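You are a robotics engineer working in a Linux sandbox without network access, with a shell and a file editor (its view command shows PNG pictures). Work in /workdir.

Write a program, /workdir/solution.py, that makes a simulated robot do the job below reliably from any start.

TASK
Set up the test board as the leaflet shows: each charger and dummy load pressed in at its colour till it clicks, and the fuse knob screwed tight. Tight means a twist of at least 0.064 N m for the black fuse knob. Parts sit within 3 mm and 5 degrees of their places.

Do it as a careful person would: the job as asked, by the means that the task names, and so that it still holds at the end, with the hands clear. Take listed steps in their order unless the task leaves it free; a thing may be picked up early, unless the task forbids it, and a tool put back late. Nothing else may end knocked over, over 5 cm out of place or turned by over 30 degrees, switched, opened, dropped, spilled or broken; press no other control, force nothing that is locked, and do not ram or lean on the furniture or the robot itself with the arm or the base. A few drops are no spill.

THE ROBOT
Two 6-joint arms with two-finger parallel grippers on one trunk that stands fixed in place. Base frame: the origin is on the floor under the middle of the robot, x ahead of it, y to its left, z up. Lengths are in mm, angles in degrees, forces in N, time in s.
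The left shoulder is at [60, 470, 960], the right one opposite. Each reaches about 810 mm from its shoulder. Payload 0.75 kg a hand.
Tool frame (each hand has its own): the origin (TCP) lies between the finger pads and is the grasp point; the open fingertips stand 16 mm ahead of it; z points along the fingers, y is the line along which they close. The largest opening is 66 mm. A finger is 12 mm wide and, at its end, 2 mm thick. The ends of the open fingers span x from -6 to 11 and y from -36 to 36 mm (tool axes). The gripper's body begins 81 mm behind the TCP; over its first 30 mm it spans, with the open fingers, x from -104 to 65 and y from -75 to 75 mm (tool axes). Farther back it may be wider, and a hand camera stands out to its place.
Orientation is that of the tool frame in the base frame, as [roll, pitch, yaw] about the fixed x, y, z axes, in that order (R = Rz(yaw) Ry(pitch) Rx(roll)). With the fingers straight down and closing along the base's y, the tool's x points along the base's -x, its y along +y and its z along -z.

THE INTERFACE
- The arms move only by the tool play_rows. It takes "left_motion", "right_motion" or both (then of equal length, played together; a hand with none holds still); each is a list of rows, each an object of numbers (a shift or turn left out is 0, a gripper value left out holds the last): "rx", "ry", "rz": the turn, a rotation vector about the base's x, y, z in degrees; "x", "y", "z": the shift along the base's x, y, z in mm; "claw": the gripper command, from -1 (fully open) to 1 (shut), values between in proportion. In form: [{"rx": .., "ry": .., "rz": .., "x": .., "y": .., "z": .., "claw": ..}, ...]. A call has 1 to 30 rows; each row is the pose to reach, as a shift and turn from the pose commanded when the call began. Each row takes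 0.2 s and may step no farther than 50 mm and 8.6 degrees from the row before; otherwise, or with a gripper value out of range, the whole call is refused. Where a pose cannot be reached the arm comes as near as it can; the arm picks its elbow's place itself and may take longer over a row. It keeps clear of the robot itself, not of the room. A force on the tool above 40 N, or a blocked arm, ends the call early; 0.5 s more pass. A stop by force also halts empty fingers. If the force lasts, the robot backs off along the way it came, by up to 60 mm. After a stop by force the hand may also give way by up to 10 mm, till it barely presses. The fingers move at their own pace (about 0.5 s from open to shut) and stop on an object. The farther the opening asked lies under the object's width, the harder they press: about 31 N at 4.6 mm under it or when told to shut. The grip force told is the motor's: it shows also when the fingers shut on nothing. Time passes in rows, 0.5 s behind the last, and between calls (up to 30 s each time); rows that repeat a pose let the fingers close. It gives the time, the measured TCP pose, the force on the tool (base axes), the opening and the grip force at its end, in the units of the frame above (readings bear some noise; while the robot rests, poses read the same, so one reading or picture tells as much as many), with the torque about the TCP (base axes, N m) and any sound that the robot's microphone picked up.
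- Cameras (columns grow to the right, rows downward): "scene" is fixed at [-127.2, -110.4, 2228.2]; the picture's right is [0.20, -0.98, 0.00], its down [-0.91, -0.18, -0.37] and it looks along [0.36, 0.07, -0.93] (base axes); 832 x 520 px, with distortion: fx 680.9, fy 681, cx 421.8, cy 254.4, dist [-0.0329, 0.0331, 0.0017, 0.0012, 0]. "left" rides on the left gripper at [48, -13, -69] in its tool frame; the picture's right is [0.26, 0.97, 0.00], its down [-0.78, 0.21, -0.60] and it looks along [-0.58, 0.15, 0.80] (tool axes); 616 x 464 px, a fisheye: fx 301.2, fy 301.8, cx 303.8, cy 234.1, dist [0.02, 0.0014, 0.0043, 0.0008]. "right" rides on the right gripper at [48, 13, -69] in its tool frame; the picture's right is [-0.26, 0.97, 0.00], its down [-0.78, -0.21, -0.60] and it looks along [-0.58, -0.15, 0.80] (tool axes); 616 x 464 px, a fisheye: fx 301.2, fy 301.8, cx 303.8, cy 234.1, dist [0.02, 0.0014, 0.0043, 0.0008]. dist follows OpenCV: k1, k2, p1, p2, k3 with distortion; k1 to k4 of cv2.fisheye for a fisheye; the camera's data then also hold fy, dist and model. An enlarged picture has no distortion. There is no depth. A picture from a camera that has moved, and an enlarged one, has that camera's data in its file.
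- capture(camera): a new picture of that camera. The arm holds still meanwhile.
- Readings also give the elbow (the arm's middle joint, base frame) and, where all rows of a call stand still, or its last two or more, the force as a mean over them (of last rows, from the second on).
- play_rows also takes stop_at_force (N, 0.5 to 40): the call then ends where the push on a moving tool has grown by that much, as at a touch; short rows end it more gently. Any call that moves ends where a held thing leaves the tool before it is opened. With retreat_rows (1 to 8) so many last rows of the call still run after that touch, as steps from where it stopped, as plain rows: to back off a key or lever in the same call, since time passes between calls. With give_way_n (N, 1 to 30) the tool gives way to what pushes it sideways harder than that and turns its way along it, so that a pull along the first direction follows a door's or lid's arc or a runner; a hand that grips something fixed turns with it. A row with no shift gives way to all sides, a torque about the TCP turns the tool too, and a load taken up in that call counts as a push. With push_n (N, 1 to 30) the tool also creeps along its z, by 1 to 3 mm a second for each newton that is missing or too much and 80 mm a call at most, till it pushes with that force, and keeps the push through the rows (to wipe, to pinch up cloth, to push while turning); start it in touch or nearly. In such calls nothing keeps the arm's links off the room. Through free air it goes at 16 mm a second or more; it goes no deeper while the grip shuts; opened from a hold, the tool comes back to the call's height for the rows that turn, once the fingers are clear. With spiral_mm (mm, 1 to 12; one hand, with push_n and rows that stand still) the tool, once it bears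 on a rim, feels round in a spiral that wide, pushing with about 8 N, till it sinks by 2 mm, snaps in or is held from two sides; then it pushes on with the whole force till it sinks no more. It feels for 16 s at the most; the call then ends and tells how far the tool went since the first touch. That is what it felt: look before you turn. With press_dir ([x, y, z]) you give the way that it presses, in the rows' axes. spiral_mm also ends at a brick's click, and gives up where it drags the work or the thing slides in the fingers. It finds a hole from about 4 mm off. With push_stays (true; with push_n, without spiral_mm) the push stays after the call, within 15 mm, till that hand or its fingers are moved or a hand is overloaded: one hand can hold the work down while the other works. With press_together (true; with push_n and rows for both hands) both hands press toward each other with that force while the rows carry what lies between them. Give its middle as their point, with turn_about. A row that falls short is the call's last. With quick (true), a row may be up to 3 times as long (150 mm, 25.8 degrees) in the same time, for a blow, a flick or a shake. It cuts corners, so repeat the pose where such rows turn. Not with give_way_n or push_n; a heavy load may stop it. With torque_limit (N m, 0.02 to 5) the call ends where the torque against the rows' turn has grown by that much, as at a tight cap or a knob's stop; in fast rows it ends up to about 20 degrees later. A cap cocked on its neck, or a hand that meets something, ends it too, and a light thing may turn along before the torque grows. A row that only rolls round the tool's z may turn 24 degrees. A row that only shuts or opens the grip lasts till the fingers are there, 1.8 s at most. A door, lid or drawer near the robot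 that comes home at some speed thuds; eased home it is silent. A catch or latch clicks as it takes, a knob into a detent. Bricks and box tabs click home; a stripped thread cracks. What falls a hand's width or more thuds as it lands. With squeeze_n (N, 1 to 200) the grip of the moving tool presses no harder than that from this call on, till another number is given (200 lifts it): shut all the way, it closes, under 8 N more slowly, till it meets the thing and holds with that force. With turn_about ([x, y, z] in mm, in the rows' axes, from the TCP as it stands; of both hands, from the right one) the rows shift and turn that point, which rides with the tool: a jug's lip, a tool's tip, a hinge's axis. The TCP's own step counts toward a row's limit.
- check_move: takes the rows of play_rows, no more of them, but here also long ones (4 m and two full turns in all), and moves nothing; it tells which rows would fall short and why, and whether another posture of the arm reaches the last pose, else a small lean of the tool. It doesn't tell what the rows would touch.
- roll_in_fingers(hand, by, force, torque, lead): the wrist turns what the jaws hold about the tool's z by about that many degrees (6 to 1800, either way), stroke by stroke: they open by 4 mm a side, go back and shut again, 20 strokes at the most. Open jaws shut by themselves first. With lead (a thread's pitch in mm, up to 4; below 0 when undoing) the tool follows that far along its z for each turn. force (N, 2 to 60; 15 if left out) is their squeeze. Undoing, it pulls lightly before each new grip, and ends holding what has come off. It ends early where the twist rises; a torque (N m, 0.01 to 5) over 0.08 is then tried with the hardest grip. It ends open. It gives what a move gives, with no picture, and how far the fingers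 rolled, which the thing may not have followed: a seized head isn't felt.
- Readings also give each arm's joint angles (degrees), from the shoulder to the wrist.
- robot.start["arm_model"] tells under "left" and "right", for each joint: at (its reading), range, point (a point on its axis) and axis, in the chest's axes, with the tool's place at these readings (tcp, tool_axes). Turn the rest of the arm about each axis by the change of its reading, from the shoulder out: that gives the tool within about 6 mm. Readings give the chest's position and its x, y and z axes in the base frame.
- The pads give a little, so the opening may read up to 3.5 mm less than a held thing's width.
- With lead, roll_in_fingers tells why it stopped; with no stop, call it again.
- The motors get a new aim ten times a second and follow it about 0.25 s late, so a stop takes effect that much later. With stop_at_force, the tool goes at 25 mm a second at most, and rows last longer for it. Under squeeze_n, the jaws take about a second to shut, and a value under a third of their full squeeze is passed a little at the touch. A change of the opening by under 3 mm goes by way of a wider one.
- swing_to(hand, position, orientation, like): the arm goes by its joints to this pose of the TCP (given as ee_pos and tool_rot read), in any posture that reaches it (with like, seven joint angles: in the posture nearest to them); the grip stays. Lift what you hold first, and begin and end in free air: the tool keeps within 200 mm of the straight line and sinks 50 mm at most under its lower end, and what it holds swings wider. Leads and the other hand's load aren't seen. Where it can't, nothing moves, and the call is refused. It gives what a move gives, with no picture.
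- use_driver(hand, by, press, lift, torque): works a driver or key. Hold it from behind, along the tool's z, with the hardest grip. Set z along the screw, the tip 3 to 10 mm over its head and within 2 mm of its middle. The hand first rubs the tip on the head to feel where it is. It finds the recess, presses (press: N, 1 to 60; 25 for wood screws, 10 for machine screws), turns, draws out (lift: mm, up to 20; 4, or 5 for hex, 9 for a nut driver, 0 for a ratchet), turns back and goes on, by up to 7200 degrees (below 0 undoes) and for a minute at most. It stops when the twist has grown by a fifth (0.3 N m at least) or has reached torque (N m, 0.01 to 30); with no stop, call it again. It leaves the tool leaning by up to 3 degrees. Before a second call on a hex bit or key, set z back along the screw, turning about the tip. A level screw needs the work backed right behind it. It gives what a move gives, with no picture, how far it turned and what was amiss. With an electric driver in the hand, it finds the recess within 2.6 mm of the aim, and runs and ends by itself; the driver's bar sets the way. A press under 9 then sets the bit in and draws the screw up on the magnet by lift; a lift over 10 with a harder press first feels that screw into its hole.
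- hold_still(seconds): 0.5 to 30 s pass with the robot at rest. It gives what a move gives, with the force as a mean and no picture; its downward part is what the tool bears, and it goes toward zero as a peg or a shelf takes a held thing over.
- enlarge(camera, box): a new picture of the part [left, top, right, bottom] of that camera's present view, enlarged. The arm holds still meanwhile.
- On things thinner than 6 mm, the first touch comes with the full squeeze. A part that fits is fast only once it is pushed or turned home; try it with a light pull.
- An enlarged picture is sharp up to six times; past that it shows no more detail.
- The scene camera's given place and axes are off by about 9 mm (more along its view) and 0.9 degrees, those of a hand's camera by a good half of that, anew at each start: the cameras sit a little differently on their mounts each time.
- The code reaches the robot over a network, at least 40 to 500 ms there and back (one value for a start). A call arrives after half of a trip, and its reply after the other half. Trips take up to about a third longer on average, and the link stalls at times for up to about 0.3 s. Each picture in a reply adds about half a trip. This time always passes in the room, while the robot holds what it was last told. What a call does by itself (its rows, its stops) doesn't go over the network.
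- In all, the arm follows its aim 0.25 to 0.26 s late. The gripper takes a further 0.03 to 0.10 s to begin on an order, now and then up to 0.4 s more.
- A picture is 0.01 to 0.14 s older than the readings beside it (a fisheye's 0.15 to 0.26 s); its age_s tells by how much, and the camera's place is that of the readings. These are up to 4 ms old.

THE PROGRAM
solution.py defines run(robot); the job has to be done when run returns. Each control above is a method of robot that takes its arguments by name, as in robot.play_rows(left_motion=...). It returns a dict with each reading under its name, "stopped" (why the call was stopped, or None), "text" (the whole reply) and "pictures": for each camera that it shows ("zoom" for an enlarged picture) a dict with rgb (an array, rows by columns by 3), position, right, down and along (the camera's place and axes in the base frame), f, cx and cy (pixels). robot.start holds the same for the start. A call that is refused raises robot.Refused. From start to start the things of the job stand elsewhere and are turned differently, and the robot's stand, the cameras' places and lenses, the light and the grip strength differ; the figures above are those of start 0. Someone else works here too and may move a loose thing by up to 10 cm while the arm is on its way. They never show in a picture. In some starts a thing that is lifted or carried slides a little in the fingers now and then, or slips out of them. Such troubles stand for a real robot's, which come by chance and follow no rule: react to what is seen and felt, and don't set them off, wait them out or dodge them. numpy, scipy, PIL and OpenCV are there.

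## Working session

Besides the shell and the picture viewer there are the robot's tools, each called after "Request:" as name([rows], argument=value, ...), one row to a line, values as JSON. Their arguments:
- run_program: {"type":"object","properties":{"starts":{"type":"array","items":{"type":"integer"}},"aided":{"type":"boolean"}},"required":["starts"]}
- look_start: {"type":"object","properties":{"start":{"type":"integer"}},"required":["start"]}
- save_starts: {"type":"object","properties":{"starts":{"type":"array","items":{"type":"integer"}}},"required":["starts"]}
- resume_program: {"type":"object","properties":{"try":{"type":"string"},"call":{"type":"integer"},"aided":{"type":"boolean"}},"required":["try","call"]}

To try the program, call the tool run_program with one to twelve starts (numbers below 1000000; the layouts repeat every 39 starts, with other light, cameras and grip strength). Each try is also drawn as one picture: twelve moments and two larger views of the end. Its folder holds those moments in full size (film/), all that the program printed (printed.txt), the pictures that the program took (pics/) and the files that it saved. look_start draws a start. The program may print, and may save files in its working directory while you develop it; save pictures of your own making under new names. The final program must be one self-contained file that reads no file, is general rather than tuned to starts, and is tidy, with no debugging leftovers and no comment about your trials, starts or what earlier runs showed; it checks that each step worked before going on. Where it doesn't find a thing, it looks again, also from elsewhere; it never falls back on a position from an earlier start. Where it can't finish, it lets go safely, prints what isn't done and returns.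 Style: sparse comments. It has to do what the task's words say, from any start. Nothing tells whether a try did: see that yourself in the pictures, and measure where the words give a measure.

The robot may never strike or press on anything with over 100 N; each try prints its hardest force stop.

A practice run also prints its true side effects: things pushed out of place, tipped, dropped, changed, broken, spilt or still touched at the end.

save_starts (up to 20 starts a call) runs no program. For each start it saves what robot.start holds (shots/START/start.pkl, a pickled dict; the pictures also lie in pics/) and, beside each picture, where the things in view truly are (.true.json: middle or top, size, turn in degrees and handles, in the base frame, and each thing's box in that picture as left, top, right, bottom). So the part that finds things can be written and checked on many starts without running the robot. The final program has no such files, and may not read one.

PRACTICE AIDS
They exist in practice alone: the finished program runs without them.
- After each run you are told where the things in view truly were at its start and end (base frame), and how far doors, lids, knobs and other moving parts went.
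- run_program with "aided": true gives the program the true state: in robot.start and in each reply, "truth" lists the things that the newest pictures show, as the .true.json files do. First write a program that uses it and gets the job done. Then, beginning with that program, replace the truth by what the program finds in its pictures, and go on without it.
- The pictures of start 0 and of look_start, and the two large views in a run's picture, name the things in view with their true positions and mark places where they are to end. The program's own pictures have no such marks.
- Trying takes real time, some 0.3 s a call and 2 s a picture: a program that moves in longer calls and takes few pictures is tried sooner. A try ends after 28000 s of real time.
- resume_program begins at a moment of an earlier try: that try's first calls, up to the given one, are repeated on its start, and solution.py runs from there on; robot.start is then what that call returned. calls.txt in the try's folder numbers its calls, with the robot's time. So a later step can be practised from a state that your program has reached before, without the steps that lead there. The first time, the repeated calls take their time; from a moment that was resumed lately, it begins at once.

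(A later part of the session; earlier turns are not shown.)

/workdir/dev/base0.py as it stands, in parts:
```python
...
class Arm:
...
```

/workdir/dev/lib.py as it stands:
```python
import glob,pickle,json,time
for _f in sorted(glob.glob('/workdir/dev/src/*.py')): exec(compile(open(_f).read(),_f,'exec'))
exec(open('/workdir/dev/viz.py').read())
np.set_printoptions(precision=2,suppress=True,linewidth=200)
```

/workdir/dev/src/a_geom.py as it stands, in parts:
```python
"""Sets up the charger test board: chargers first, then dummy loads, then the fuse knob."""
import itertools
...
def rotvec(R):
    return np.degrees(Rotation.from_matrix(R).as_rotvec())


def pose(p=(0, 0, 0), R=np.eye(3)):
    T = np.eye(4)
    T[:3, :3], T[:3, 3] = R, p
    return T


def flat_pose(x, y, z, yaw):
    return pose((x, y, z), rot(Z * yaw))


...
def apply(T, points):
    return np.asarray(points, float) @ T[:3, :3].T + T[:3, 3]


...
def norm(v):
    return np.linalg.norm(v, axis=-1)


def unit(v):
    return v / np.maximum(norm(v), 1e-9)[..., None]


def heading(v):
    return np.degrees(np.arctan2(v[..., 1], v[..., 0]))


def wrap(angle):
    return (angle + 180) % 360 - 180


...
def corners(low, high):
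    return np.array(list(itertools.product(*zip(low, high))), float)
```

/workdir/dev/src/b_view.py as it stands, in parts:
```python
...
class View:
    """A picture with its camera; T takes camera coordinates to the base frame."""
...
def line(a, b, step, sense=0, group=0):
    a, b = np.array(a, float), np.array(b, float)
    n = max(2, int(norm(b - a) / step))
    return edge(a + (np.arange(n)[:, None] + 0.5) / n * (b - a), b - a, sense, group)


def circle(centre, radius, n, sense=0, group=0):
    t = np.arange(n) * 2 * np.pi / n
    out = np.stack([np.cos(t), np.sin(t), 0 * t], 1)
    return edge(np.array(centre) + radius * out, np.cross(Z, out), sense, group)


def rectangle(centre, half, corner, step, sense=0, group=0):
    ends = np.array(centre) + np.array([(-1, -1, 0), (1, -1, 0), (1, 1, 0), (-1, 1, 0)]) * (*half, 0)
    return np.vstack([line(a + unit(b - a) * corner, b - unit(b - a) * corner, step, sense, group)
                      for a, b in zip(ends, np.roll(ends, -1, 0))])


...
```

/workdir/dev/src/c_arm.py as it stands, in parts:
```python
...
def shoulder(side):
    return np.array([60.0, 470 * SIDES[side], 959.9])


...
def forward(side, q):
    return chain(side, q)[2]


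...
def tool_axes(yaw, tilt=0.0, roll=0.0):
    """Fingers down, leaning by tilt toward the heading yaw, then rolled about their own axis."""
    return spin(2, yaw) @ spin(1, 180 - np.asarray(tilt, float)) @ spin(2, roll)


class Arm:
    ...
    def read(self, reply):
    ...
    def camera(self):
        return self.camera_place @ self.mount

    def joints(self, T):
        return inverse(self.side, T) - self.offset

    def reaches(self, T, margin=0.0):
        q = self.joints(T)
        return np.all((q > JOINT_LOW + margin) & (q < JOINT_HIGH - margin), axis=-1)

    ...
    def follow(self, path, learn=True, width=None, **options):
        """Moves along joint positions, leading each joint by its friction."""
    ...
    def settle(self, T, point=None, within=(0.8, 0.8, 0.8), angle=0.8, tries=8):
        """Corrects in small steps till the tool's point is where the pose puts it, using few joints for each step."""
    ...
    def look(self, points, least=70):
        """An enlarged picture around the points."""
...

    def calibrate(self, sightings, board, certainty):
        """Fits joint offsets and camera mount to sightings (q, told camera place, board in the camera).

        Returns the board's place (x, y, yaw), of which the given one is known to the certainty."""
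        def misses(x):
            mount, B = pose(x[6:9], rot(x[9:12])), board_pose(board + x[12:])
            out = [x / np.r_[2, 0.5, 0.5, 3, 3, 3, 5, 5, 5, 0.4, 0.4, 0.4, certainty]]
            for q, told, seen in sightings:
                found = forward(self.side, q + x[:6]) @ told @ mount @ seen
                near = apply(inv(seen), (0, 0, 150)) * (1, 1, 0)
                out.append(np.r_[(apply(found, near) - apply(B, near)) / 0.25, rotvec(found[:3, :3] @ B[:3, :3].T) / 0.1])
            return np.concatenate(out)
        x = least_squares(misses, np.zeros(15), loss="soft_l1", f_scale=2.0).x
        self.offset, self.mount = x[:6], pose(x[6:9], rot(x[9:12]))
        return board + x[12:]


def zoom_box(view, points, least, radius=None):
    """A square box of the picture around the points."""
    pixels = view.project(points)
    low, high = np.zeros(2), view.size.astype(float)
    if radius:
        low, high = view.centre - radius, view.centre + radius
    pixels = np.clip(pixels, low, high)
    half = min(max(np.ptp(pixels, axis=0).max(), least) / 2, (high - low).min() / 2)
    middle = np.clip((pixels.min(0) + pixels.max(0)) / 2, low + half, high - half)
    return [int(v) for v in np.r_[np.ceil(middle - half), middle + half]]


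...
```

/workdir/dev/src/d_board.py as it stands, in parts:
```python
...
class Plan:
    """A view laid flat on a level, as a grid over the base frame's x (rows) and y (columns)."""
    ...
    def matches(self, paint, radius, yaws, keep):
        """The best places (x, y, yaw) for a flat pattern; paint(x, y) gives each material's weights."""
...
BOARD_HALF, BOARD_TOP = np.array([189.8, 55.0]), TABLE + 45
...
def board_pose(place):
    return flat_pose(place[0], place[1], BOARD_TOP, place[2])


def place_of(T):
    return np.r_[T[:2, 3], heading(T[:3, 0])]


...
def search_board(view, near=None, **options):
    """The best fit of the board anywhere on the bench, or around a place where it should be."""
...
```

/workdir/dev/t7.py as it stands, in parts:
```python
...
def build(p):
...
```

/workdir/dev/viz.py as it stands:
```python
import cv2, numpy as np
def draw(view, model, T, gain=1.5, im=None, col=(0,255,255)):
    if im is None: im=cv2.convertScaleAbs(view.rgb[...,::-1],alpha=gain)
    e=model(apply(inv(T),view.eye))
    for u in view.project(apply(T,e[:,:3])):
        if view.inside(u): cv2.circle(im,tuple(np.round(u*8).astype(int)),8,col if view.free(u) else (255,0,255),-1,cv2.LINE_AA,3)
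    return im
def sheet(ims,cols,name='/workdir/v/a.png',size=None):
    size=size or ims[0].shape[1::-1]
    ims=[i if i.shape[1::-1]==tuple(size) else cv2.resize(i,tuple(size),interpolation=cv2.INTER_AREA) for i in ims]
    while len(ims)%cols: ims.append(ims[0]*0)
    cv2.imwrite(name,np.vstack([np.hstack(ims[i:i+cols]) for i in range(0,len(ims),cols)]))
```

View /workdir/v/a.png

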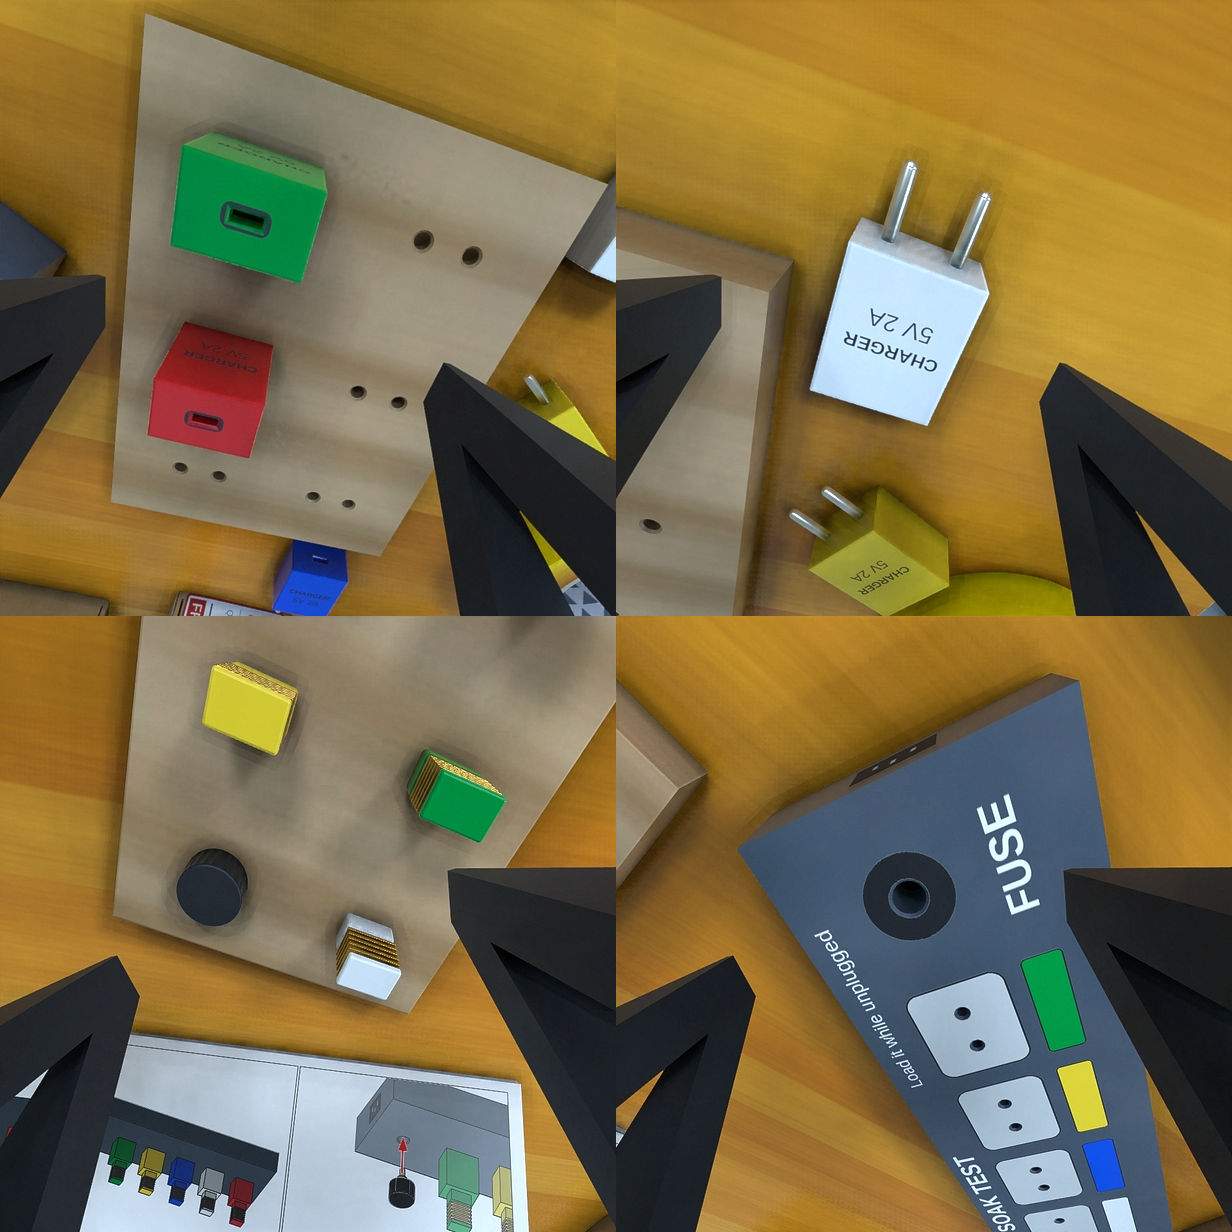

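```bash
cd /workdir/dev; cat > lay.py <<'E'
import json,glob
def truth(s):
    out={}
    for c in ('scene','left','right'):
        for t in json.load(open(f'/workdir/shots/{s}/pics/000_{c}.true.json'))['things']: out.setdefault(t['name'],t)
    return out
E
cat > t10.py <<'E'
exec(open('lib.py').read()); exec(open('lay.py').read())
k=.24
def P(x,y): return (int((720-y)*k),int((900-x)*k))
ims=[]
C=dict(red=(0,0,255),white=(255,255,255),blue=(255,80,0),yellow=(0,255,255),green=(0,200,0))
for s in range(39):
    t=truth(s); im=np.full((int(800*k),int(1250*k),3),60,np.uint8)
    for sg in (1,-1):
        cv2.circle(im,P(60,470*sg),int(590*k),(120,120,0),1); cv2.circle(im,P(60,470*sg),int(720*k),(90,70,70),1)
    cv2.line(im,P(170,720),P(170,-600),(0,0,0))
    for n,o in t.items():
        if 'size' not in o or 'spare' in n: continue
        sz=o['size']; h=np.array(sz[:2])/2
        if o['tilt']>45: h=np.array([18,31])
        T=flat_pose(*o['centre'],o['yaw']); pts=apply(T,np.array([(-1,-1,0),(1,-1,0),(1,1,0),(-1,1,0)])*[*h,0])
        col=C.get(n.split()[0],(160,160,160))
        if 'tape' in n: cv2.circle(im,P(*o['centre'][:2]),int(60*k),(0,160,200),1); continue
        if 'knob' in n: cv2.circle(im,P(*o['centre'][:2]),4,(255,0,255),-1); continue
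        cv2.polylines(im,[np.array([P(*p[:2]) for p in pts])],True,col,1)
        if o['tilt']>45: cv2.line(im,P(*o['centre'][:2]),P(*apply(T,[0,45,0])[:2]),col)
        if n=='test board':
            for c,sk in SOCKETS.items(): cv2.circle(im,P(*apply(T,sk)[:2]),2,C[c],-1)
            cv2.circle(im,P(*apply(T,FUSE)[:2]),3,(0,0,0),-1)
    cv2.putText(im,str(s),(3,15),0,.5,(255,255,255)); cv2.rectangle(im,(0,0),im.shape[1::-1],(0,0,0),2); ims.append(im)
sheet(ims,5)
E
python3 t10.py
```

```text
(no output)
```

View /workdir/v/a.png

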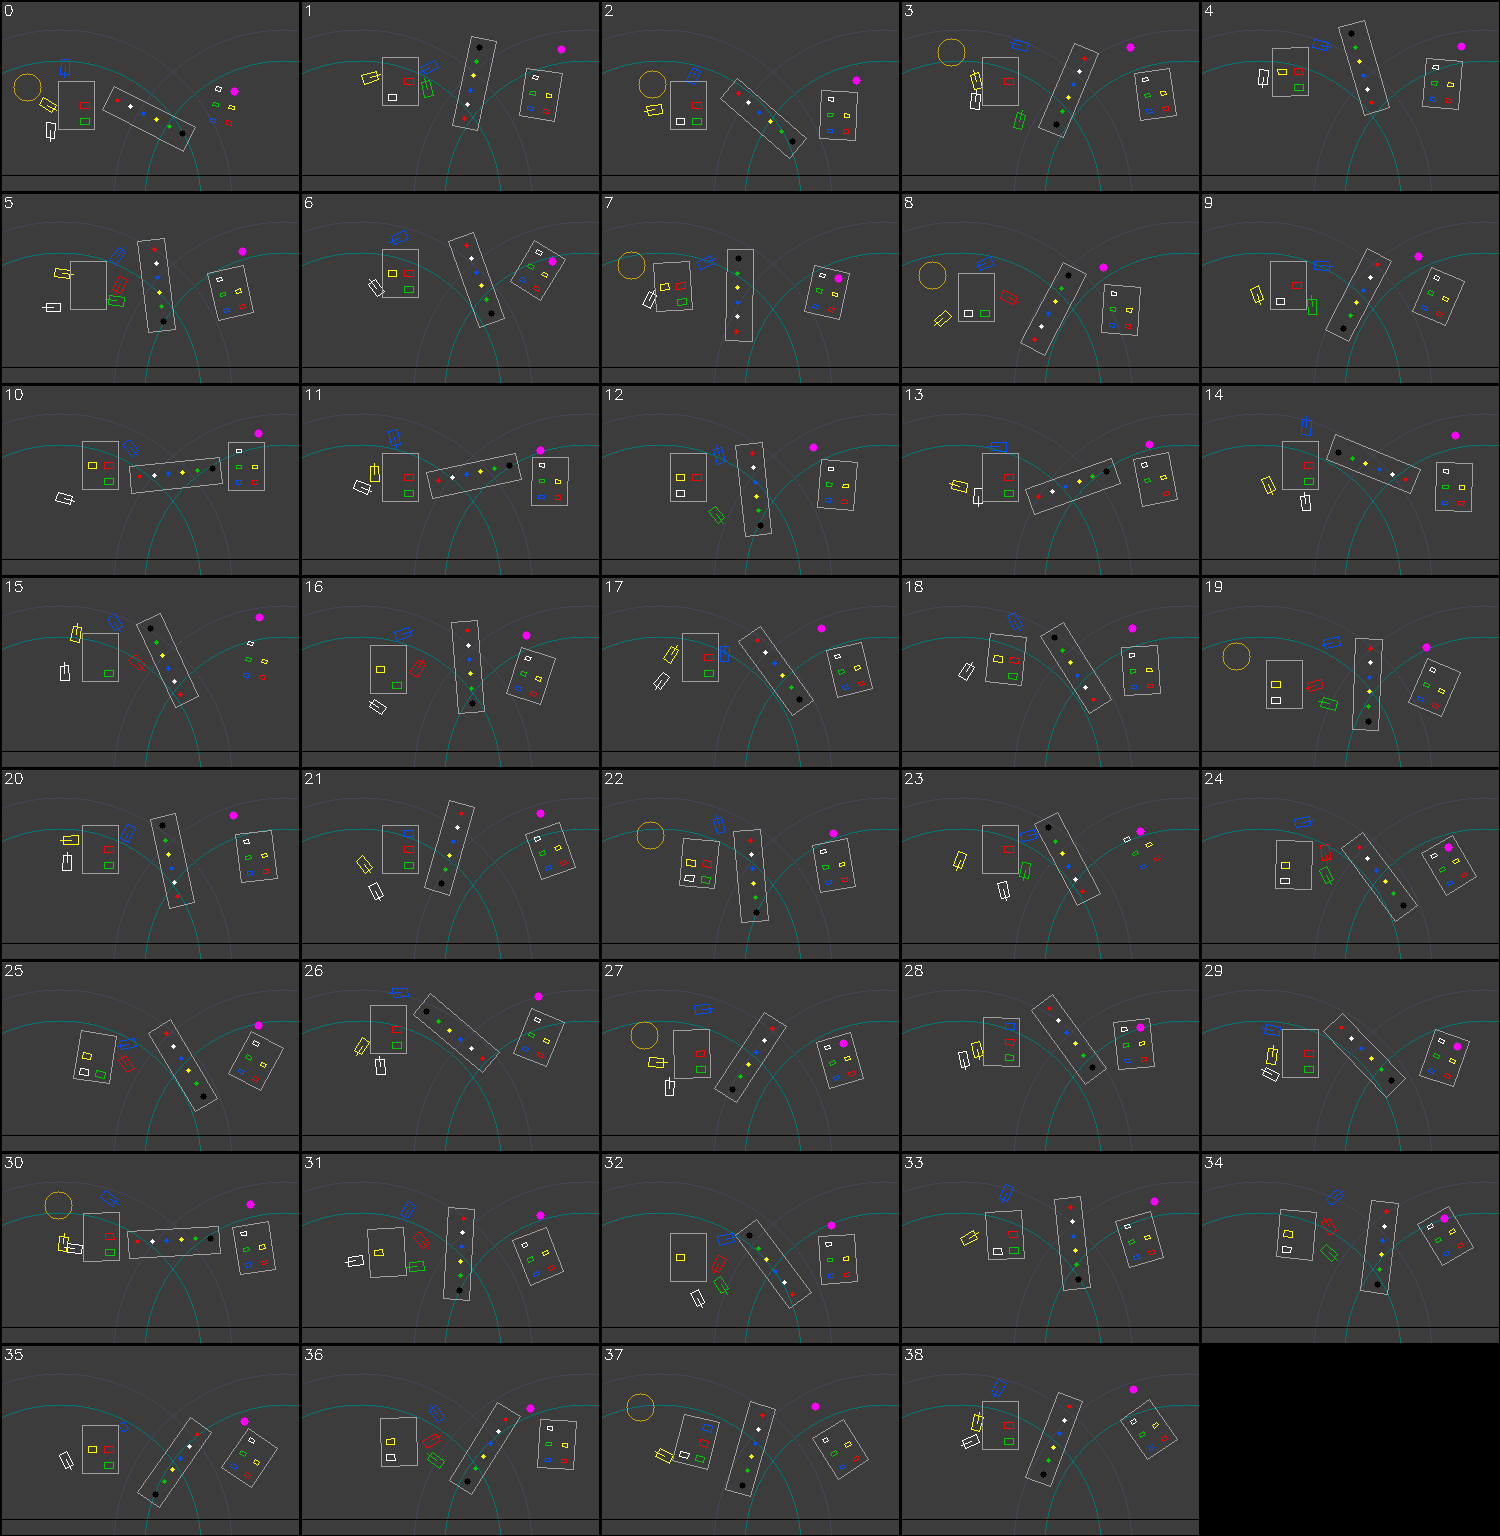

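```bash
cd /workdir/dev; cat > t11.py <<'E'
exec(open('lib.py').read()); exec(open('lay.py').read())
for s in range(40):
    st=pickle.load(open(f'../shots/{s}/start.pkl','rb')); p=st['pictures']['scene']
    if s==0: print([k for k in st], {k:v for k,v in p.items() if k!='rgb'}); print(st['text']); print(st['arm_model']['left'])
    print(s,np.array(p['position']),np.array(p['along']),p['f'],st['chest position'],st['left_ee_pos'],st['right_ee_pos'])
E
python3 t11.py
```

```text
['stopped', 'text', 'time_s', 'left_ee_pos', 'left_tool_rot', 'left_ft_force', 'left_ft_torque', 'left_gripper_width', 'left_grip_force', 'left_joint angles', 'left_elbow', 'right_ee_pos', 'right_tool_rot', 'right_ft_force', 'right_ft_torque', 'right_gripper_width', 'right_grip_force', 'right_joint angles', 'right_elbow', 'chest position', 'chest axes', 'pictures', 'arm_model'] {'position': array([-127.2, -110.4, 2228.2]), 'right': array([ 0.2 , -0.98,  0.  ]), 'down': array([-0.91, -0.18, -0.37]), 'along': array([ 0.36,  0.07, -0.93]), 'f': 680.9, 'cx': 421.8, 'cy': 254.4, 'fy': 681.0, 'dist': array([-0.03,  0.03,  0.  ,  0.  ,  0.  ]), 'model': 'radial', 'age_s': 0.062}
time_s: 0.0
left_ee_pos: [334.6, 442.9, 1051.5]
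left_tool_rot: [179.9, -1.1, -180.0]
left_ft_force: [1.0, -0.8, 0.2]
left_ft_torque: [0.0, -0.01, 0.03]
left_gripper_width: 66.1
left_grip_force: 0.0
left_joint angles: [5.6, -15.0, 0.0, 107.6, 0.1, 88.4, 5.5]
left_elbow: [40.7, 474.1, 1267.0]
right_ee_pos: [402.7, -582.2, 967.1]
right_tool_rot: [179.5, -1.5, 179.9]
right_ft_force: [0.3, -0.5, 0.3]
right_ft_torque: [0.01, 0.0, 0.0]
right_gripper_width: 65.7
right_grip_force: 0.0
right_joint angles: [-18.1, 3.9, 0.0, 103.3, 0.0, 74.5, -18.0]
right_elbow: [135.5, -495.5, 1256.3]
chest position: [-0.0, 0.1, 959.9]
chest axes: [[1.0, 0.0, 0.0], [0.0, 1.0, 0.0], [0.0, 0.0, 1.0]]
{'at': [5.58, -14.95, 0.0, 107.63, 0.06, 88.44, 5.52], 'range': [[-175.0, 175.0], [-104.0, 70.0], [0.0, 0.0], [2.0, 178.0], [-175.0, 175.0], [-105.0, 126.0], [-175.0, 175.0]], 'point': [[60.0, 470.0, -48.0], [60.0, 470.0, 0.0], [60.0, 470.0, 0.0], [40.2, 471.9, 305.2], [239.1, 452.5, 295.9], [338.5, 442.8, 291.2], [336.4, 442.9, 186.5]], 'axis': [[0.0, 0.0, -1.0], [0.0972, 0.9953, 0.0], [0.0, 0.0, 0.0], [0.0972, 0.9953, 0.0], [-0.9942, 0.0971, 0.0466], [0.0972, 0.9953, -0.001], [0.0194, -0.0009, 0.9998]], 'slides': [False, False, False, False, False, False, False], 'tcp': [334.7, 443.0, 91.5], 'tool_axes': [[-0.9998, 0.0002, 0.0186], [0.0003, 1.0, 0.0009], [-0.0186, 0.0009, -0.9998]]}
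0 [-127.2 -110.4 2228.2] [ 0.36  0.07 -0.93] 680.9 [-0.0, 0.1, 959.9] [334.6, 442.9, 1051.5] [402.7, -582.2, 967.1]
1 [ 303.1   -3.8 1924.9] [ 0.17 -0.02 -0.99] 575.0 [0.1, -0.1, 959.9] [361.4, 210.0, 1033.9] [335.0, -110.3, 1006.5]
2 [ 131.4 -230.6 1895.8] [ 0.24  0.17 -0.95] 584.1 [0.1, 0.1, 960.1] [455.8, 382.4, 1021.1] [343.1, -79.5, 998.7]
3 [ 202.4 -242.4 1892.1] [ 0.27  0.17 -0.95] 590.8 [-0.1, 0.0, 960.1] [409.5, 304.7, 1050.4] [332.8, -117.4, 977.8]
4 [ 275.9 -105.8 1900.8] [ 0.28  0.12 -0.95] 608.8 [0.0, -0.1, 960.0] [349.0, 230.1, 1025.8] [344.8, -69.8, 977.0]
5 [  40.5   32.9 2243.8] [ 0.28 -0.   -0.96] 680.9 [0.0, 0.1, 960.0] [373.1, 268.2, 1032.4] [281.8, -58.9, 1040.4]
6 [ 164.7   97.6 1875. ] [ 0.34 -0.07 -0.94] 634.6 [0.1, -0.0, 960.0] [315.2, 161.8, 1061.8] [345.5, -61.8, 976.4]
7 [ 184.8  165.2 1906.6] [ 0.23 -0.07 -0.97] 557.7 [-0.1, 0.1, 959.9] [392.1, 450.4, 1055.4] [286.3, 12.5, 975.3]
8 [ 166.5 -136.7 1869.1] [ 0.2   0.17 -0.97] 590.8 [0.0, 0.2, 960.1] [431.2, 388.6, 1078.2] [351.6, 4.8, 975.7]
9 [ 193.5 -139.7 1912.2] [ 0.2   0.09 -0.97] 616.2 [0.1, 0.0, 960.1] [329.7, 258.3, 1107.2] [349.1, -41.1, 976.5]
10 [ 105.5 -526.1 1749.9] [ 0.42  0.45 -0.79] 611.6 [-0.2, 0.2, 960.0] [312.2, 166.5, 1079.8] [331.5, -121.3, 999.2]
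11 [ 221.7  119.2 1914.4] [ 0.21 -0.1  -0.97] 497.3 [0.0, -0.0, 960.0] [313.3, 164.3, 1043.4] [342.6, -79.2, 976.9]
12 [ 185.2 -229.  1818.9] [ 0.22  0.19 -0.96] 602.9 [0.1, 0.1, 960.0] [324.4, 264.6, 1101.4] [351.1, -17.9, 1007.5]
13 [  60.3  245.8 2235.4] [ 0.29 -0.21 -0.93] 680.9 [-0.2, 0.1, 959.9] [369.1, 196.1, 1025.6] [331.0, -121.9, 1002.8]
14 [ 293.5 -268.4 1889.8] [ 0.19  0.2  -0.96] 655.8 [0.0, -0.1, 960.0] [345.2, 236.8, 1081.6] [331.9, -120.1, 977.4]
15 [ 264.7 -230.7 1894.1] [ 0.21  0.18 -0.96] 552.0 [0.1, -0.1, 959.8] [369.6, 254.0, 1073.1] [277.6, -78.4, 1064.7]
16 [ 214.8 -167.6 1889.3] [ 0.19  0.13 -0.97] 590.7 [-0.1, -0.0, 960.0] [348.7, 230.3, 1044.5] [345.1, -68.4, 1014.9]
17 [  55.1 -536.2 1682. ] [ 0.44  0.46 -0.77] 608.0 [-0.0, 0.0, 960.2] [295.2, 196.9, 1099.9] [332.8, -115.8, 978.0]
18 [ 162.3 -185.6 1863.9] [ 0.27  0.16 -0.95] 583.6 [0.1, -0.1, 959.9] [341.8, 241.4, 1093.4] [341.2, -85.7, 1005.7]
19 [ 137.5 -238.3 1853.2] [ 0.23  0.2  -0.95] 600.7 [-0.1, -0.0, 960.0] [391.1, 332.3, 1010.2] [345.5, -64.9, 976.7]
20 [ 255.  -125.1 1923.4] [ 0.24  0.09 -0.97] 598.0 [-0.1, -0.1, 959.8] [353.5, 223.9, 1040.1] [343.4, -78.1, 1024.3]
21 [  50.  -235.9 2175.8] [ 0.33  0.17 -0.93] 680.9 [0.2, 0.1, 960.0] [361.2, 211.0, 1022.0] [344.1, -72.9, 976.3]
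22 [ 118.2 -418.1 2140.3] [ 0.28  0.3  -0.91] 680.9 [-0.1, -0.0, 960.1] [443.7, 386.2, 1054.2] [343.3, -83.5, 1039.6]
23 [ 385.  -868.5 1660.1] [ 0.15  0.68 -0.71] 593.0 [-0.0, -0.2, 960.0] [304.8, 180.0, 1099.1] [347.2, -689.2, 977.0]
24 [ 131.   170.1 2188.8] [ 0.25 -0.16 -0.95] 680.9 [-0.0, -0.0, 960.1] [325.4, 138.5, 1035.3] [330.1, -124.6, 1020.5]
25 [  72.3  -95.1 2226.8] [ 0.26  0.03 -0.97] 680.9 [-0.1, 0.1, 960.0] [315.4, 160.0, 1035.6] [336.9, -101.8, 1003.0]
26 [ 370.6 -254.4 1857.8] [ 0.18  0.27 -0.94] 575.2 [0.1, 0.1, 960.0] [346.5, 234.2, 1080.1] [349.8, -34.5, 1022.8]
27 [ 168.2   11.8 1899.7] [ 0.22  0.01 -0.97] 650.5 [0.1, 0.1, 960.0] [388.0, 306.8, 1068.1] [284.5, -43.2, 1053.0]
28 [ 304.6 -101.1 1913.4] [ 0.24  0.07 -0.97] 621.0 [0.1, -0.1, 960.0] [365.3, 202.9, 1020.0] [343.3, -73.9, 976.5]
29 [ -35.3 -601.  1640.3] [ 0.5   0.51 -0.7 ] 608.6 [0.0, -0.0, 959.8] [338.7, 246.3, 1091.9] [343.3, -78.7, 1016.4]
30 [ 208.6 -281.1 1887.9] [ 0.29  0.24 -0.93] 616.2 [0.0, 0.1, 960.0] [380.8, 239.2, 1002.7] [335.5, -106.1, 976.5]
31 [  44.4  -58.6 1853.8] [ 0.32  0.09 -0.94] 627.7 [-0.1, 0.1, 960.0] [353.7, 276.4, 1090.0] [349.5, -33.9, 975.8]
32 [ 230.8 -330.  1810.7] [ 0.17  0.3  -0.94] 649.5 [0.1, -0.0, 960.0] [353.8, 222.8, 1051.2] [334.7, -110.7, 1013.9]
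33 [ 299.2  -95.2 1935.4] [ 0.21  0.01 -0.98] 680.9 [-0.3, 0.1, 960.2] [315.9, 160.2, 1027.2] [270.9, -99.9, 1076.7]
34 [ 183.2 -176.  1838.3] [ 0.33  0.1  -0.94] 659.3 [-0.1, -0.0, 959.9] [321.1, 146.9, 1009.6] [326.1, -133.8, 1045.9]
35 [-384.2 -804.8 2245. ] [ 0.44  0.44 -0.79] 680.9 [-0.0, -0.1, 960.1] [302.4, 185.1, 1089.0] [281.4, -64.5, 1066.0]
36 [ 282.4 -155.6 1868.6] [ 0.21  0.07 -0.97] 632.6 [0.1, 0.1, 959.9] [270.2, 104.7, 1066.0] [330.0, -125.5, 1020.4]
37 [ 247.9 -158.9 1873.1] [ 0.19  0.15 -0.97] 660.3 [-0.0, -0.0, 960.1] [390.6, 364.4, 1060.5] [350.9, -19.0, 998.2]
38 [ 268.7   29.5 1886.6] [ 0.22 -0.   -0.98] 668.8 [0.0, 0.1, 959.8] [344.5, 236.6, 1033.1] [339.7, -93.8, 1024.2]
39 [  92.1  -51.9 1899.5] [ 0.26  0.1  -0.96] 591.5 [-0.1, -0.0, 960.1] [297.8, 376.5, 1043.9] [351.6, 10.1, 978.8]
```

```bash
cd /workdir/dev; rm -f cal.pkl; python3 - <<'E'
import re
s=open('src/c_arm.py').read()
a=s.index("    def calibrate(self"); b=s.index("def zoom_box")
s=s[:a].rstrip()+"\n\n\n"+s[b:]
open('src/c_arm.py','w').write(s)
E
cat >> src/d_board.py <<'E'

def calibrate(arms, sightings, place):
    """Fits the arms' joint offsets and camera mounts to sightings (arm, view, board in the camera); returns the board's place."""
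    def misses(x):
        B, out = board_pose(place + x[:3]), [x[:3] / (20, 20, 1.2)]
        for arm, own in zip(arms, x[3:].reshape(-1, 12)):
            out.append(own / (2, 0.5, 0.5, 3, 3, 3, 5, 5, 5, 0.4, 0.4, 0.4))
            mount = pose(own[6:9], rot(own[9:]))
            for view, seen in [s[1:] for s in sightings if s[0] is arm]:
                found = forward(arm.side, view.q + own[:6]) @ view.told @ mount @ seen
                out.append(np.r_[(found[:3, 3] - B[:3, 3]) / 0.3, rotvec(found[:3, :3] @ B[:3, :3].T) / 0.1])
        return np.concatenate(out)
    result = least_squares(misses, np.zeros(3 + 12 * len(arms)), loss="soft_l1", f_scale=2.0)
    for arm, own in zip(arms, result.x[3:].reshape(-1, 12)):
        arm.offset, arm.mount = own[:6], pose(own[6:9], rot(own[9:]))
    return place + result.x[:3], result.cost
E
cat > build.sh <<'E'
#!/bin/bash
# build.sh [experiment.py]
cd /workdir/dev; cat src/*.py $1 > ../solution.py; python3 -m py_compile ../solution.py && wc -l ../solution.py
E
chmod +x build.sh
cat > t12.py <<'E'
exec(open('lib.py').read()); exec(open('lay.py').read())
for s in range(0,40):
    st=pickle.load(open(f'../shots/{s}/start.pkl','rb')); v=View(st['pictures']['scene']); t=truth(s)['test board']; t0=time.time()
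    plan=Plan(v,BOARD_TOP,(100,-500),(950,600),4.0); m=plan.matches(paint_board,200,np.arange(0,360,4.),3)
    d=m[0][0]-[*t['centre'][:2],t['yaw']]; d[2]=wrap(d[2])
    print(s,d,np.array([k[1] for k in m]),'%.1f'%(time.time()-t0))
E
python3 t12.py
```

```text
0 [-6.  4.  1.] [0.89 0.55 0.46] 3.8
1 [12. -5.  0.] [0.86 0.56 0.49] 3.4
2 [ 15. -10.   3.] [0.57 0.36 0.35] 3.6
3 [-4. -5. -1.] [0.86 0.51 0.48] 3.2
4 [ 2. -4.  0.] [0.75 0.48 0.44] 2.9
5 [ 1. -8.  1.] [0.9  0.57 0.49] 2.7
6 [-22.  20.   0.] [0.75 0.49 0.41] 2.9
7 [10. -9.  1.] [0.87 0.54 0.51] 3.1
8 [ 6. -7.  0.] [0.59 0.36 0.34] 2.9
9 [-9. 15.  0.] [0.81 0.5  0.38] 3.0
10 [ 4. 17.  0.] [0.69 0.46 0.41] 3.2
11 [ 18. -15.   2.] [0.73 0.45 0.45] 3.6
12 [12.  1.  2.] [0.39 0.35 0.34] 4.0
13 [ 7. 14.  2.] [0.76 0.47 0.46] 4.2
14 [18.  2.  0.] [0.87 0.52 0.48] 4.8
15 [ 5. -5. -1.] [0.79 0.49 0.4 ] 3.7
16 [-2.  0.  0.] [0.72 0.45 0.39] 4.3
17 [ 16. -17.   0.] [0.55 0.37 0.37] 4.0
18 [2. 2. 0.] [0.43 0.34 0.33] 4.6
19 [16. -7.  2.] [0.42 0.34 0.33] 4.4
20 [  8. -13.   0.] [0.49 0.35 0.32] 4.4
21 [ 36. -10.   0.] [0.91 0.56 0.49] 4.7
22 [31. 25. -1.] [0.69 0.43 0.4 ] 4.0
23 [  3. -22.   0.] [0.66 0.41 0.4 ] 3.1
24 [-13.  -2.  -1.] [0.86 0.5  0.42] 2.9
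25 [-19.  22.   1.] [0.63 0.39 0.34] 3.4
26 [-3. -8. -2.] [0.83 0.44 0.41] 4.1
27 [-10.  12.   1.] [0.89 0.5  0.46] 4.2
28 [ 7. -8.  0.] [0.75 0.46 0.36] 4.0
29 [  85.  398. -168.] [0.38 0.33 0.33] 3.6
30 [-11.   9.  -1.] [0.7  0.44 0.43] 3.9
31 [ 9. 14. -1.] [0.78 0.47 0.47] 3.3
32 [ 318. -231. -141.] [0.35 0.35 0.33] 3.7
33 [-3. 18. -2.] [0.85 0.53 0.52] 4.2
34 [21.  4. -1.] [0.81 0.55 0.44] 4.2
35 [-10.  32.  -1.] [0.7  0.39 0.38] 4.4
36 [-4. -2.  0.] [0.81 0.49 0.38] 4.2
37 [-5. 12.  0.] [0.62 0.4  0.35] 3.7
38 [18. -1.  1.] [0.87 0.56 0.46] 3.6
39 [-34.  24.   1.] [0.7  0.43 0.37] 3.6
```

```bash
cd /workdir/dev; cat > x_common.py <<'E'


import pickle
np.set_printoptions(precision=2,suppress=True,linewidth=200)
def park_q(arm):
    return arm.joints(pose(shoulder(arm.side) + (190, 0, 40), tool_axes(0)))
def goq(arm,q,**k):
    n=int(np.abs(q-arm.q).max()/7)+2
    s=arm.follow(np.linspace(arm.q,q,n)[1:],**k)
    if s: print('STOP',s)
def viewpoints(arm,target,distance,n,rng):
    yaw=heading(target-shoulder(arm.side))+rng.uniform(-70,70,n)
    R=tool_axes(yaw,rng.uniform(0,40,n),rng.uniform(-110,110,n))
    T=np.tile(np.eye(4),(n,1,1)); T[:,:3,:3]=R
    aim=unit(Z+1.2*arm.camera[:3,2])
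    T[:,:3,3]=target-np.einsum('nij,nj->ni',R,arm.camera[:3,3]+aim*rng.uniform(*distance,n)[:,None])
    return T
def startup(robot,n=4):
    arms=[Arm(robot,s) for s in SIDES]
    for a in arms: goq(a,park_q(a))
    whole=View(robot.start['pictures']['scene'])
    v=View(robot.enlarge(camera='scene',box=zoom_box(whole,corners((250,-250,795),(850,350,795)),100))['pictures']['zoom'])
    f=search_board(v,sigma=(40,40,15,1.5,1.5,10)); place=place_of(f.T); print('scene',place,f.T[2,3],f.share,f.count)
    rng=np.random.default_rng(0); S=[]
    for a in arms:
        B=board_pose(place)
        T=viewpoints(a,B[:3,3],(230,330),3000,rng)
        T=T[a.reaches(T,6)&(T[:,2,3]>940)&(T[:,0,3]<600)]; Q=a.joints(T); print(len(T))
        chosen=[np.argmax(norm(Q-Q.mean(0)))]
        while len(chosen)<n: chosen.append(np.argmax(np.min([norm(Q-Q[c]) for c in chosen],0)))
        for c in sorted(chosen,key=lambda c:Q[c,5]):
            goq(a,Q[c]); v=a.look(apply(B,BOARD_BOX*1.2)); f=search_board(v,place,sigma=(30,30,15,5,5,5))
            print(a.side,Q[c],a.q-Q[c],place_of(f.T),f.T[2,3],round(f.share,2),f.count)
            if f.share>.75: S.append((a,v,inv(v.T)@f.T))
        goq(a,park_q(a))
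    place,cost=calibrate(arms,S,place); print('place',place,cost)
    for a in arms: print(a.offset,a.mount[:3,3],rotvec(a.mount[:3,:3]))
    return arms,place
def strip(v):
    v.blurred={}; return v
E
cat > e5.py <<'E'
def run(robot):
    arms,place=startup(robot); L,R=arms; log=[]
    whole=View(robot.start['pictures']['scene'])
    for roll,w in ((0,66),(90,66),(180,66),(180,0)):
        T=pose((560,330,1150),tool_axes(-10,78,roll if roll<170 else 160))
        if roll==180: T=pose((560,330,1150),tool_axes(-10,78,-90))
        print(L.joints(T)); goq(L,L.joints(T),width=w); print(L.settle(T),gap(L.tool,T))
        v=View(robot.enlarge(camera='scene',box=zoom_box(whole,apply(T,corners((-110,-110,-250),(110,110,30))),100))['pictures']['zoom'])
        log.append((strip(v),L.tool,L.width))
    pickle.dump(log,open('log.pkl','wb'))
E
./build.sh "x_common.py e5.py"
```

```text
635 ../solution.py
```

Request:
run_program(starts=[0])

```text
start 0: the program crashed; ended at 138 s after 55 calls; force stops 0; side effects: none; picture: runs/009_start0/film.png
truly, at the start (base frame, mm): test board middle [406.0, 100.0, 772.0], turned -117.0 degrees; red charger middle [460.0, 366.0, 788.0], turned -90.0 degrees; red dummy load middle [387.0, -234.0, 792.0], turned -101.0 degrees; white charger middle [356.0, 508.0, 762.0], turned 87.0 degrees; white dummy load middle [529.0, -191.0, 792.0], turned -101.0 degrees; blue charger middle [622.0, 448.0, 762.0], turned 88.0 degrees; blue dummy load middle [399.0, -167.0, 792.0], turned -101.0 degrees; yellow charger middle [462.0, 521.0, 762.0], turned 148.0 degrees; yellow dummy load middle [452.0, -246.0, 792.0], turned -101.0 degrees; green charger middle [394.0, 366.0, 788.0], turned -90.0 degrees; green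 dummy load middle [464.0, -179.0, 792.0], turned -101.0 degrees; black fuse knob middle [517.0, -258.0, 775.0], turned -101.0 degrees; charger block middle [460.0, 400.0, 763.0], turned -90.0 degrees; free end of the full spare tape roll middle [274.0, 790.0, 984.0], turned to 0.0 degrees (shut -10.0, open 178.0); packing tape roll middle [535.0, 604.0, 774.0], turned -77.0 degrees; full spare tape roll middle [260.0, 850.0, 984.0], turned -90.0 degrees
truly, at the end (base frame, mm): test board middle [406.0, 100.0, 772.0], turned -117.0 degrees; red charger middle [460.0, 366.0, 788.0], turned -90.0 degrees; red dummy load middle [387.0, -234.0, 792.0], turned -101.0 degrees; white charger middle [356.0, 508.0, 762.0], turned 87.0 degrees; white dummy load middle [529.0, -191.0, 792.0], turned -101.0 degrees; blue charger middle [622.0, 448.0, 762.0], turned 88.0 degrees; blue dummy load middle [399.0, -167.0, 792.0], turned -101.0 degrees; yellow charger middle [462.0, 521.0, 762.0], turned 148.0 degrees; yellow dummy load middle [452.0, -246.0, 792.0], turned -101.0 degrees; green charger middle [394.0, 366.0, 788.0], turned -90.0 degrees; green dummy load middle [464.0, -179.0, 792.0], turned -101.0 degrees; black fuse knob middle [517.0, -258.0, 775.0], turned -101.0 degrees; long box lid middle [796.0, 404.0, 829.0], turned to -0.0 degrees (shut 0.0, open 170.0); charger block middle [460.0, 400.0, 763.0], turned -90.0 degrees; load block middle [458.0, -212.0, 763.0], turned -101.0 degrees; flat adapter box lid middle [787.0, 266.0, 798.0], turned to -0.0 degrees (shut 0.0, open 170.0)
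truly, parts that move: free end of the full spare tape roll turns from -10 (shut) to 178 (open) degrees: 0 at the start, 0 to 0 on the way, 0 at the end; gashed adapter box lid turns from 0 (shut) to 170 (open) degrees: -0 at the start, -0 to -0 on the way, -0 at the end; flat adapter box lid turns from 0 (shut) to 170 (open) degrees: -0 at the start, -0 to -0 on the way, -0 at the end; long box lid turns from 0 (shut) to 170 (open) degrees: -0 at the start, -0 to -0 on the way, -0 at the end
scene [ 406.07  107.39 -116.48] 781.3448480859191 0.9985029940119761 667
2249
left [ -63.96   -1.58  124.58   42.34   29.13 -156.97] [-0.47  0.97 -0.    0.18  1.52 -0.57] [ 403.18   84.15 -119.47] 807.7203860467237 1.0 553
left [-53.69  23.29  64.66   1.18  91.62 -54.11] [ 0.06 -0.21  1.08  0.43 -1.97 -0.11] [ 407.47   88.49 -118.05] 800.4422379001637 0.99 591
left [-36.64 -21.35 143.32 -31.23  25.53  32.85] [ 0.7  -0.79 -0.58 -1.65  0.52  1.16] [ 396.07   96.83 -118.43] 800.9932128739473 0.49 327
left [-39.8   40.53  36.64  -3.05 101.56 156.61] [-0.26  4.27 -5.77  1.02  4.2  -1.02] [ 414.77  106.27 -117.65] 795.6119502769468 0.99 647
883
right [  44.65   40.09   51.3    21.14   67.08 -154.99] [-0.47  2.55 -2.12  0.67  2.69 -0.35] [ 407.41   99.58 -119.22] 804.9169835058151 1.0 612
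right [ 40.77  52.77  32.51  30.44  90.55 -36.42] [ 0.15 -2.15  4.3  -0.26 -4.15 -0.29] [ 401.82   87.76 -118.71] 802.3050237341458 1.0 555
right [ 66.61  16.65  97.56 -21.84  36.45   1.03] [ 0.03  0.15 -0.64 -0.05  0.2  -0.24] [ 416.58   65.08 -122.44] 775.3051657785254 0.98 550
right [ 77.17  49.54  38.59 -31.72  74.33 156.37] [ 0.2   3.09 -5.95  0.17  4.72 -1.47] [ 397.07   82.49 -121.1 ] 775.0204588508245 1.0 631
place [ 406.08  105.21 -116.18] 18.2226453296806
[ 1.4  -0.18  0.34 -1.45  0.86 -0.44] [6.15 0.17 4.95] [-0.43  0.1   0.03]
[ 2.49  0.15 -0.32 -4.05 -2.69 -1.64] [4.7  5.   4.99] [ 0.11 -0.03 -0.08]
[ -20.42   -4.7   108.5   103.      8.15 -103.14]
False (np.float64(2.121921745874167), np.float64(1.0946693506902705))
[-20.42  -4.7  108.5  103.     8.15 -13.14]
True (np.float64(0.8683111665215316), np.float64(0.38231966975014064))
[-20.42  -4.7  108.5  103.     8.15 166.86]
True (np.float64(1.0453002722171982), np.float64(0.10095330838883634))
[-20.42  -4.7  108.5  103.     8.15 166.86]
True (np.float64(0.8631598500634792), np.float64(0.3545279332748263))
Traceback (most recent call last):
  File "solution.py", line 635, in run
    pickle.dump(log,open('log.pkl','wb'))
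    ~~~~~~~~~~~^^^^^^^^^^^^^^^^^^^^^^^^^^
_pickle.PicklingError: Can't pickle <class '<run_path>.View'>: import of module '<run_path>' failed
```

```bash
cd /workdir/dev; ls ../runs/009_start0/pics | grep png; cat > t13.py <<'E'
exec(open('lib.py').read())
fs=sorted(glob.glob('../runs/009_start0/pics/*zoom.png'))[-4:]
ims=[cv2.convertScaleAbs(cv2.imread(f),alpha=2.2) for f in fs]; print([i.shape for i in ims])
sheet(ims,2)
E
python3 t13.py; cat ../runs/009_start0/calls.txt | cut -c1-150 | head -30
```

```text
000_left.png
000_right.png
000_scene.png
003_zoom.png
006_zoom.png
009_zoom.png
012_zoom.png
016_zoom.png
023_zoom.png
027_zoom.png
030_zoom.png
033_zoom.png
047_zoom.png
058_zoom.png
064_zoom.png
071_zoom.png
[(518, 832, 3), (518, 832, 3), (518, 832, 3), (518, 832, 3)]
1 1.8 s play_rows
2 4.0 s play_rows
3 4.3 s enlarge
4 14.1 s play_rows
5 14.4 s enlarge
6 19.6 s play_rows
7 19.9 s enlarge
8 24.8 s play_rows
9 25.1 s enlarge
10 33.4 s play_rows
11 35.6 s play_rows
12 35.9 s enlarge
13 43.9 s play_rows
14 48.1 s play_rows
15 55.0 s play_rows
16 59.2 s play_rows
17 59.5 s enlarge
18 67.7 s play_rows
19 69.5 s play_rows
20 69.8 s enlarge
21 74.0 s play_rows
22 74.3 s enlarge
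23 81.3 s play_rows
24 81.6 s enlarge
25 88.9 s play_rows
26 96.0 s play_rows
27 97.3 s play_rows
28 98.5 s play_rows
29 99.8 s play_rows
30 101.0 s play_rows
```

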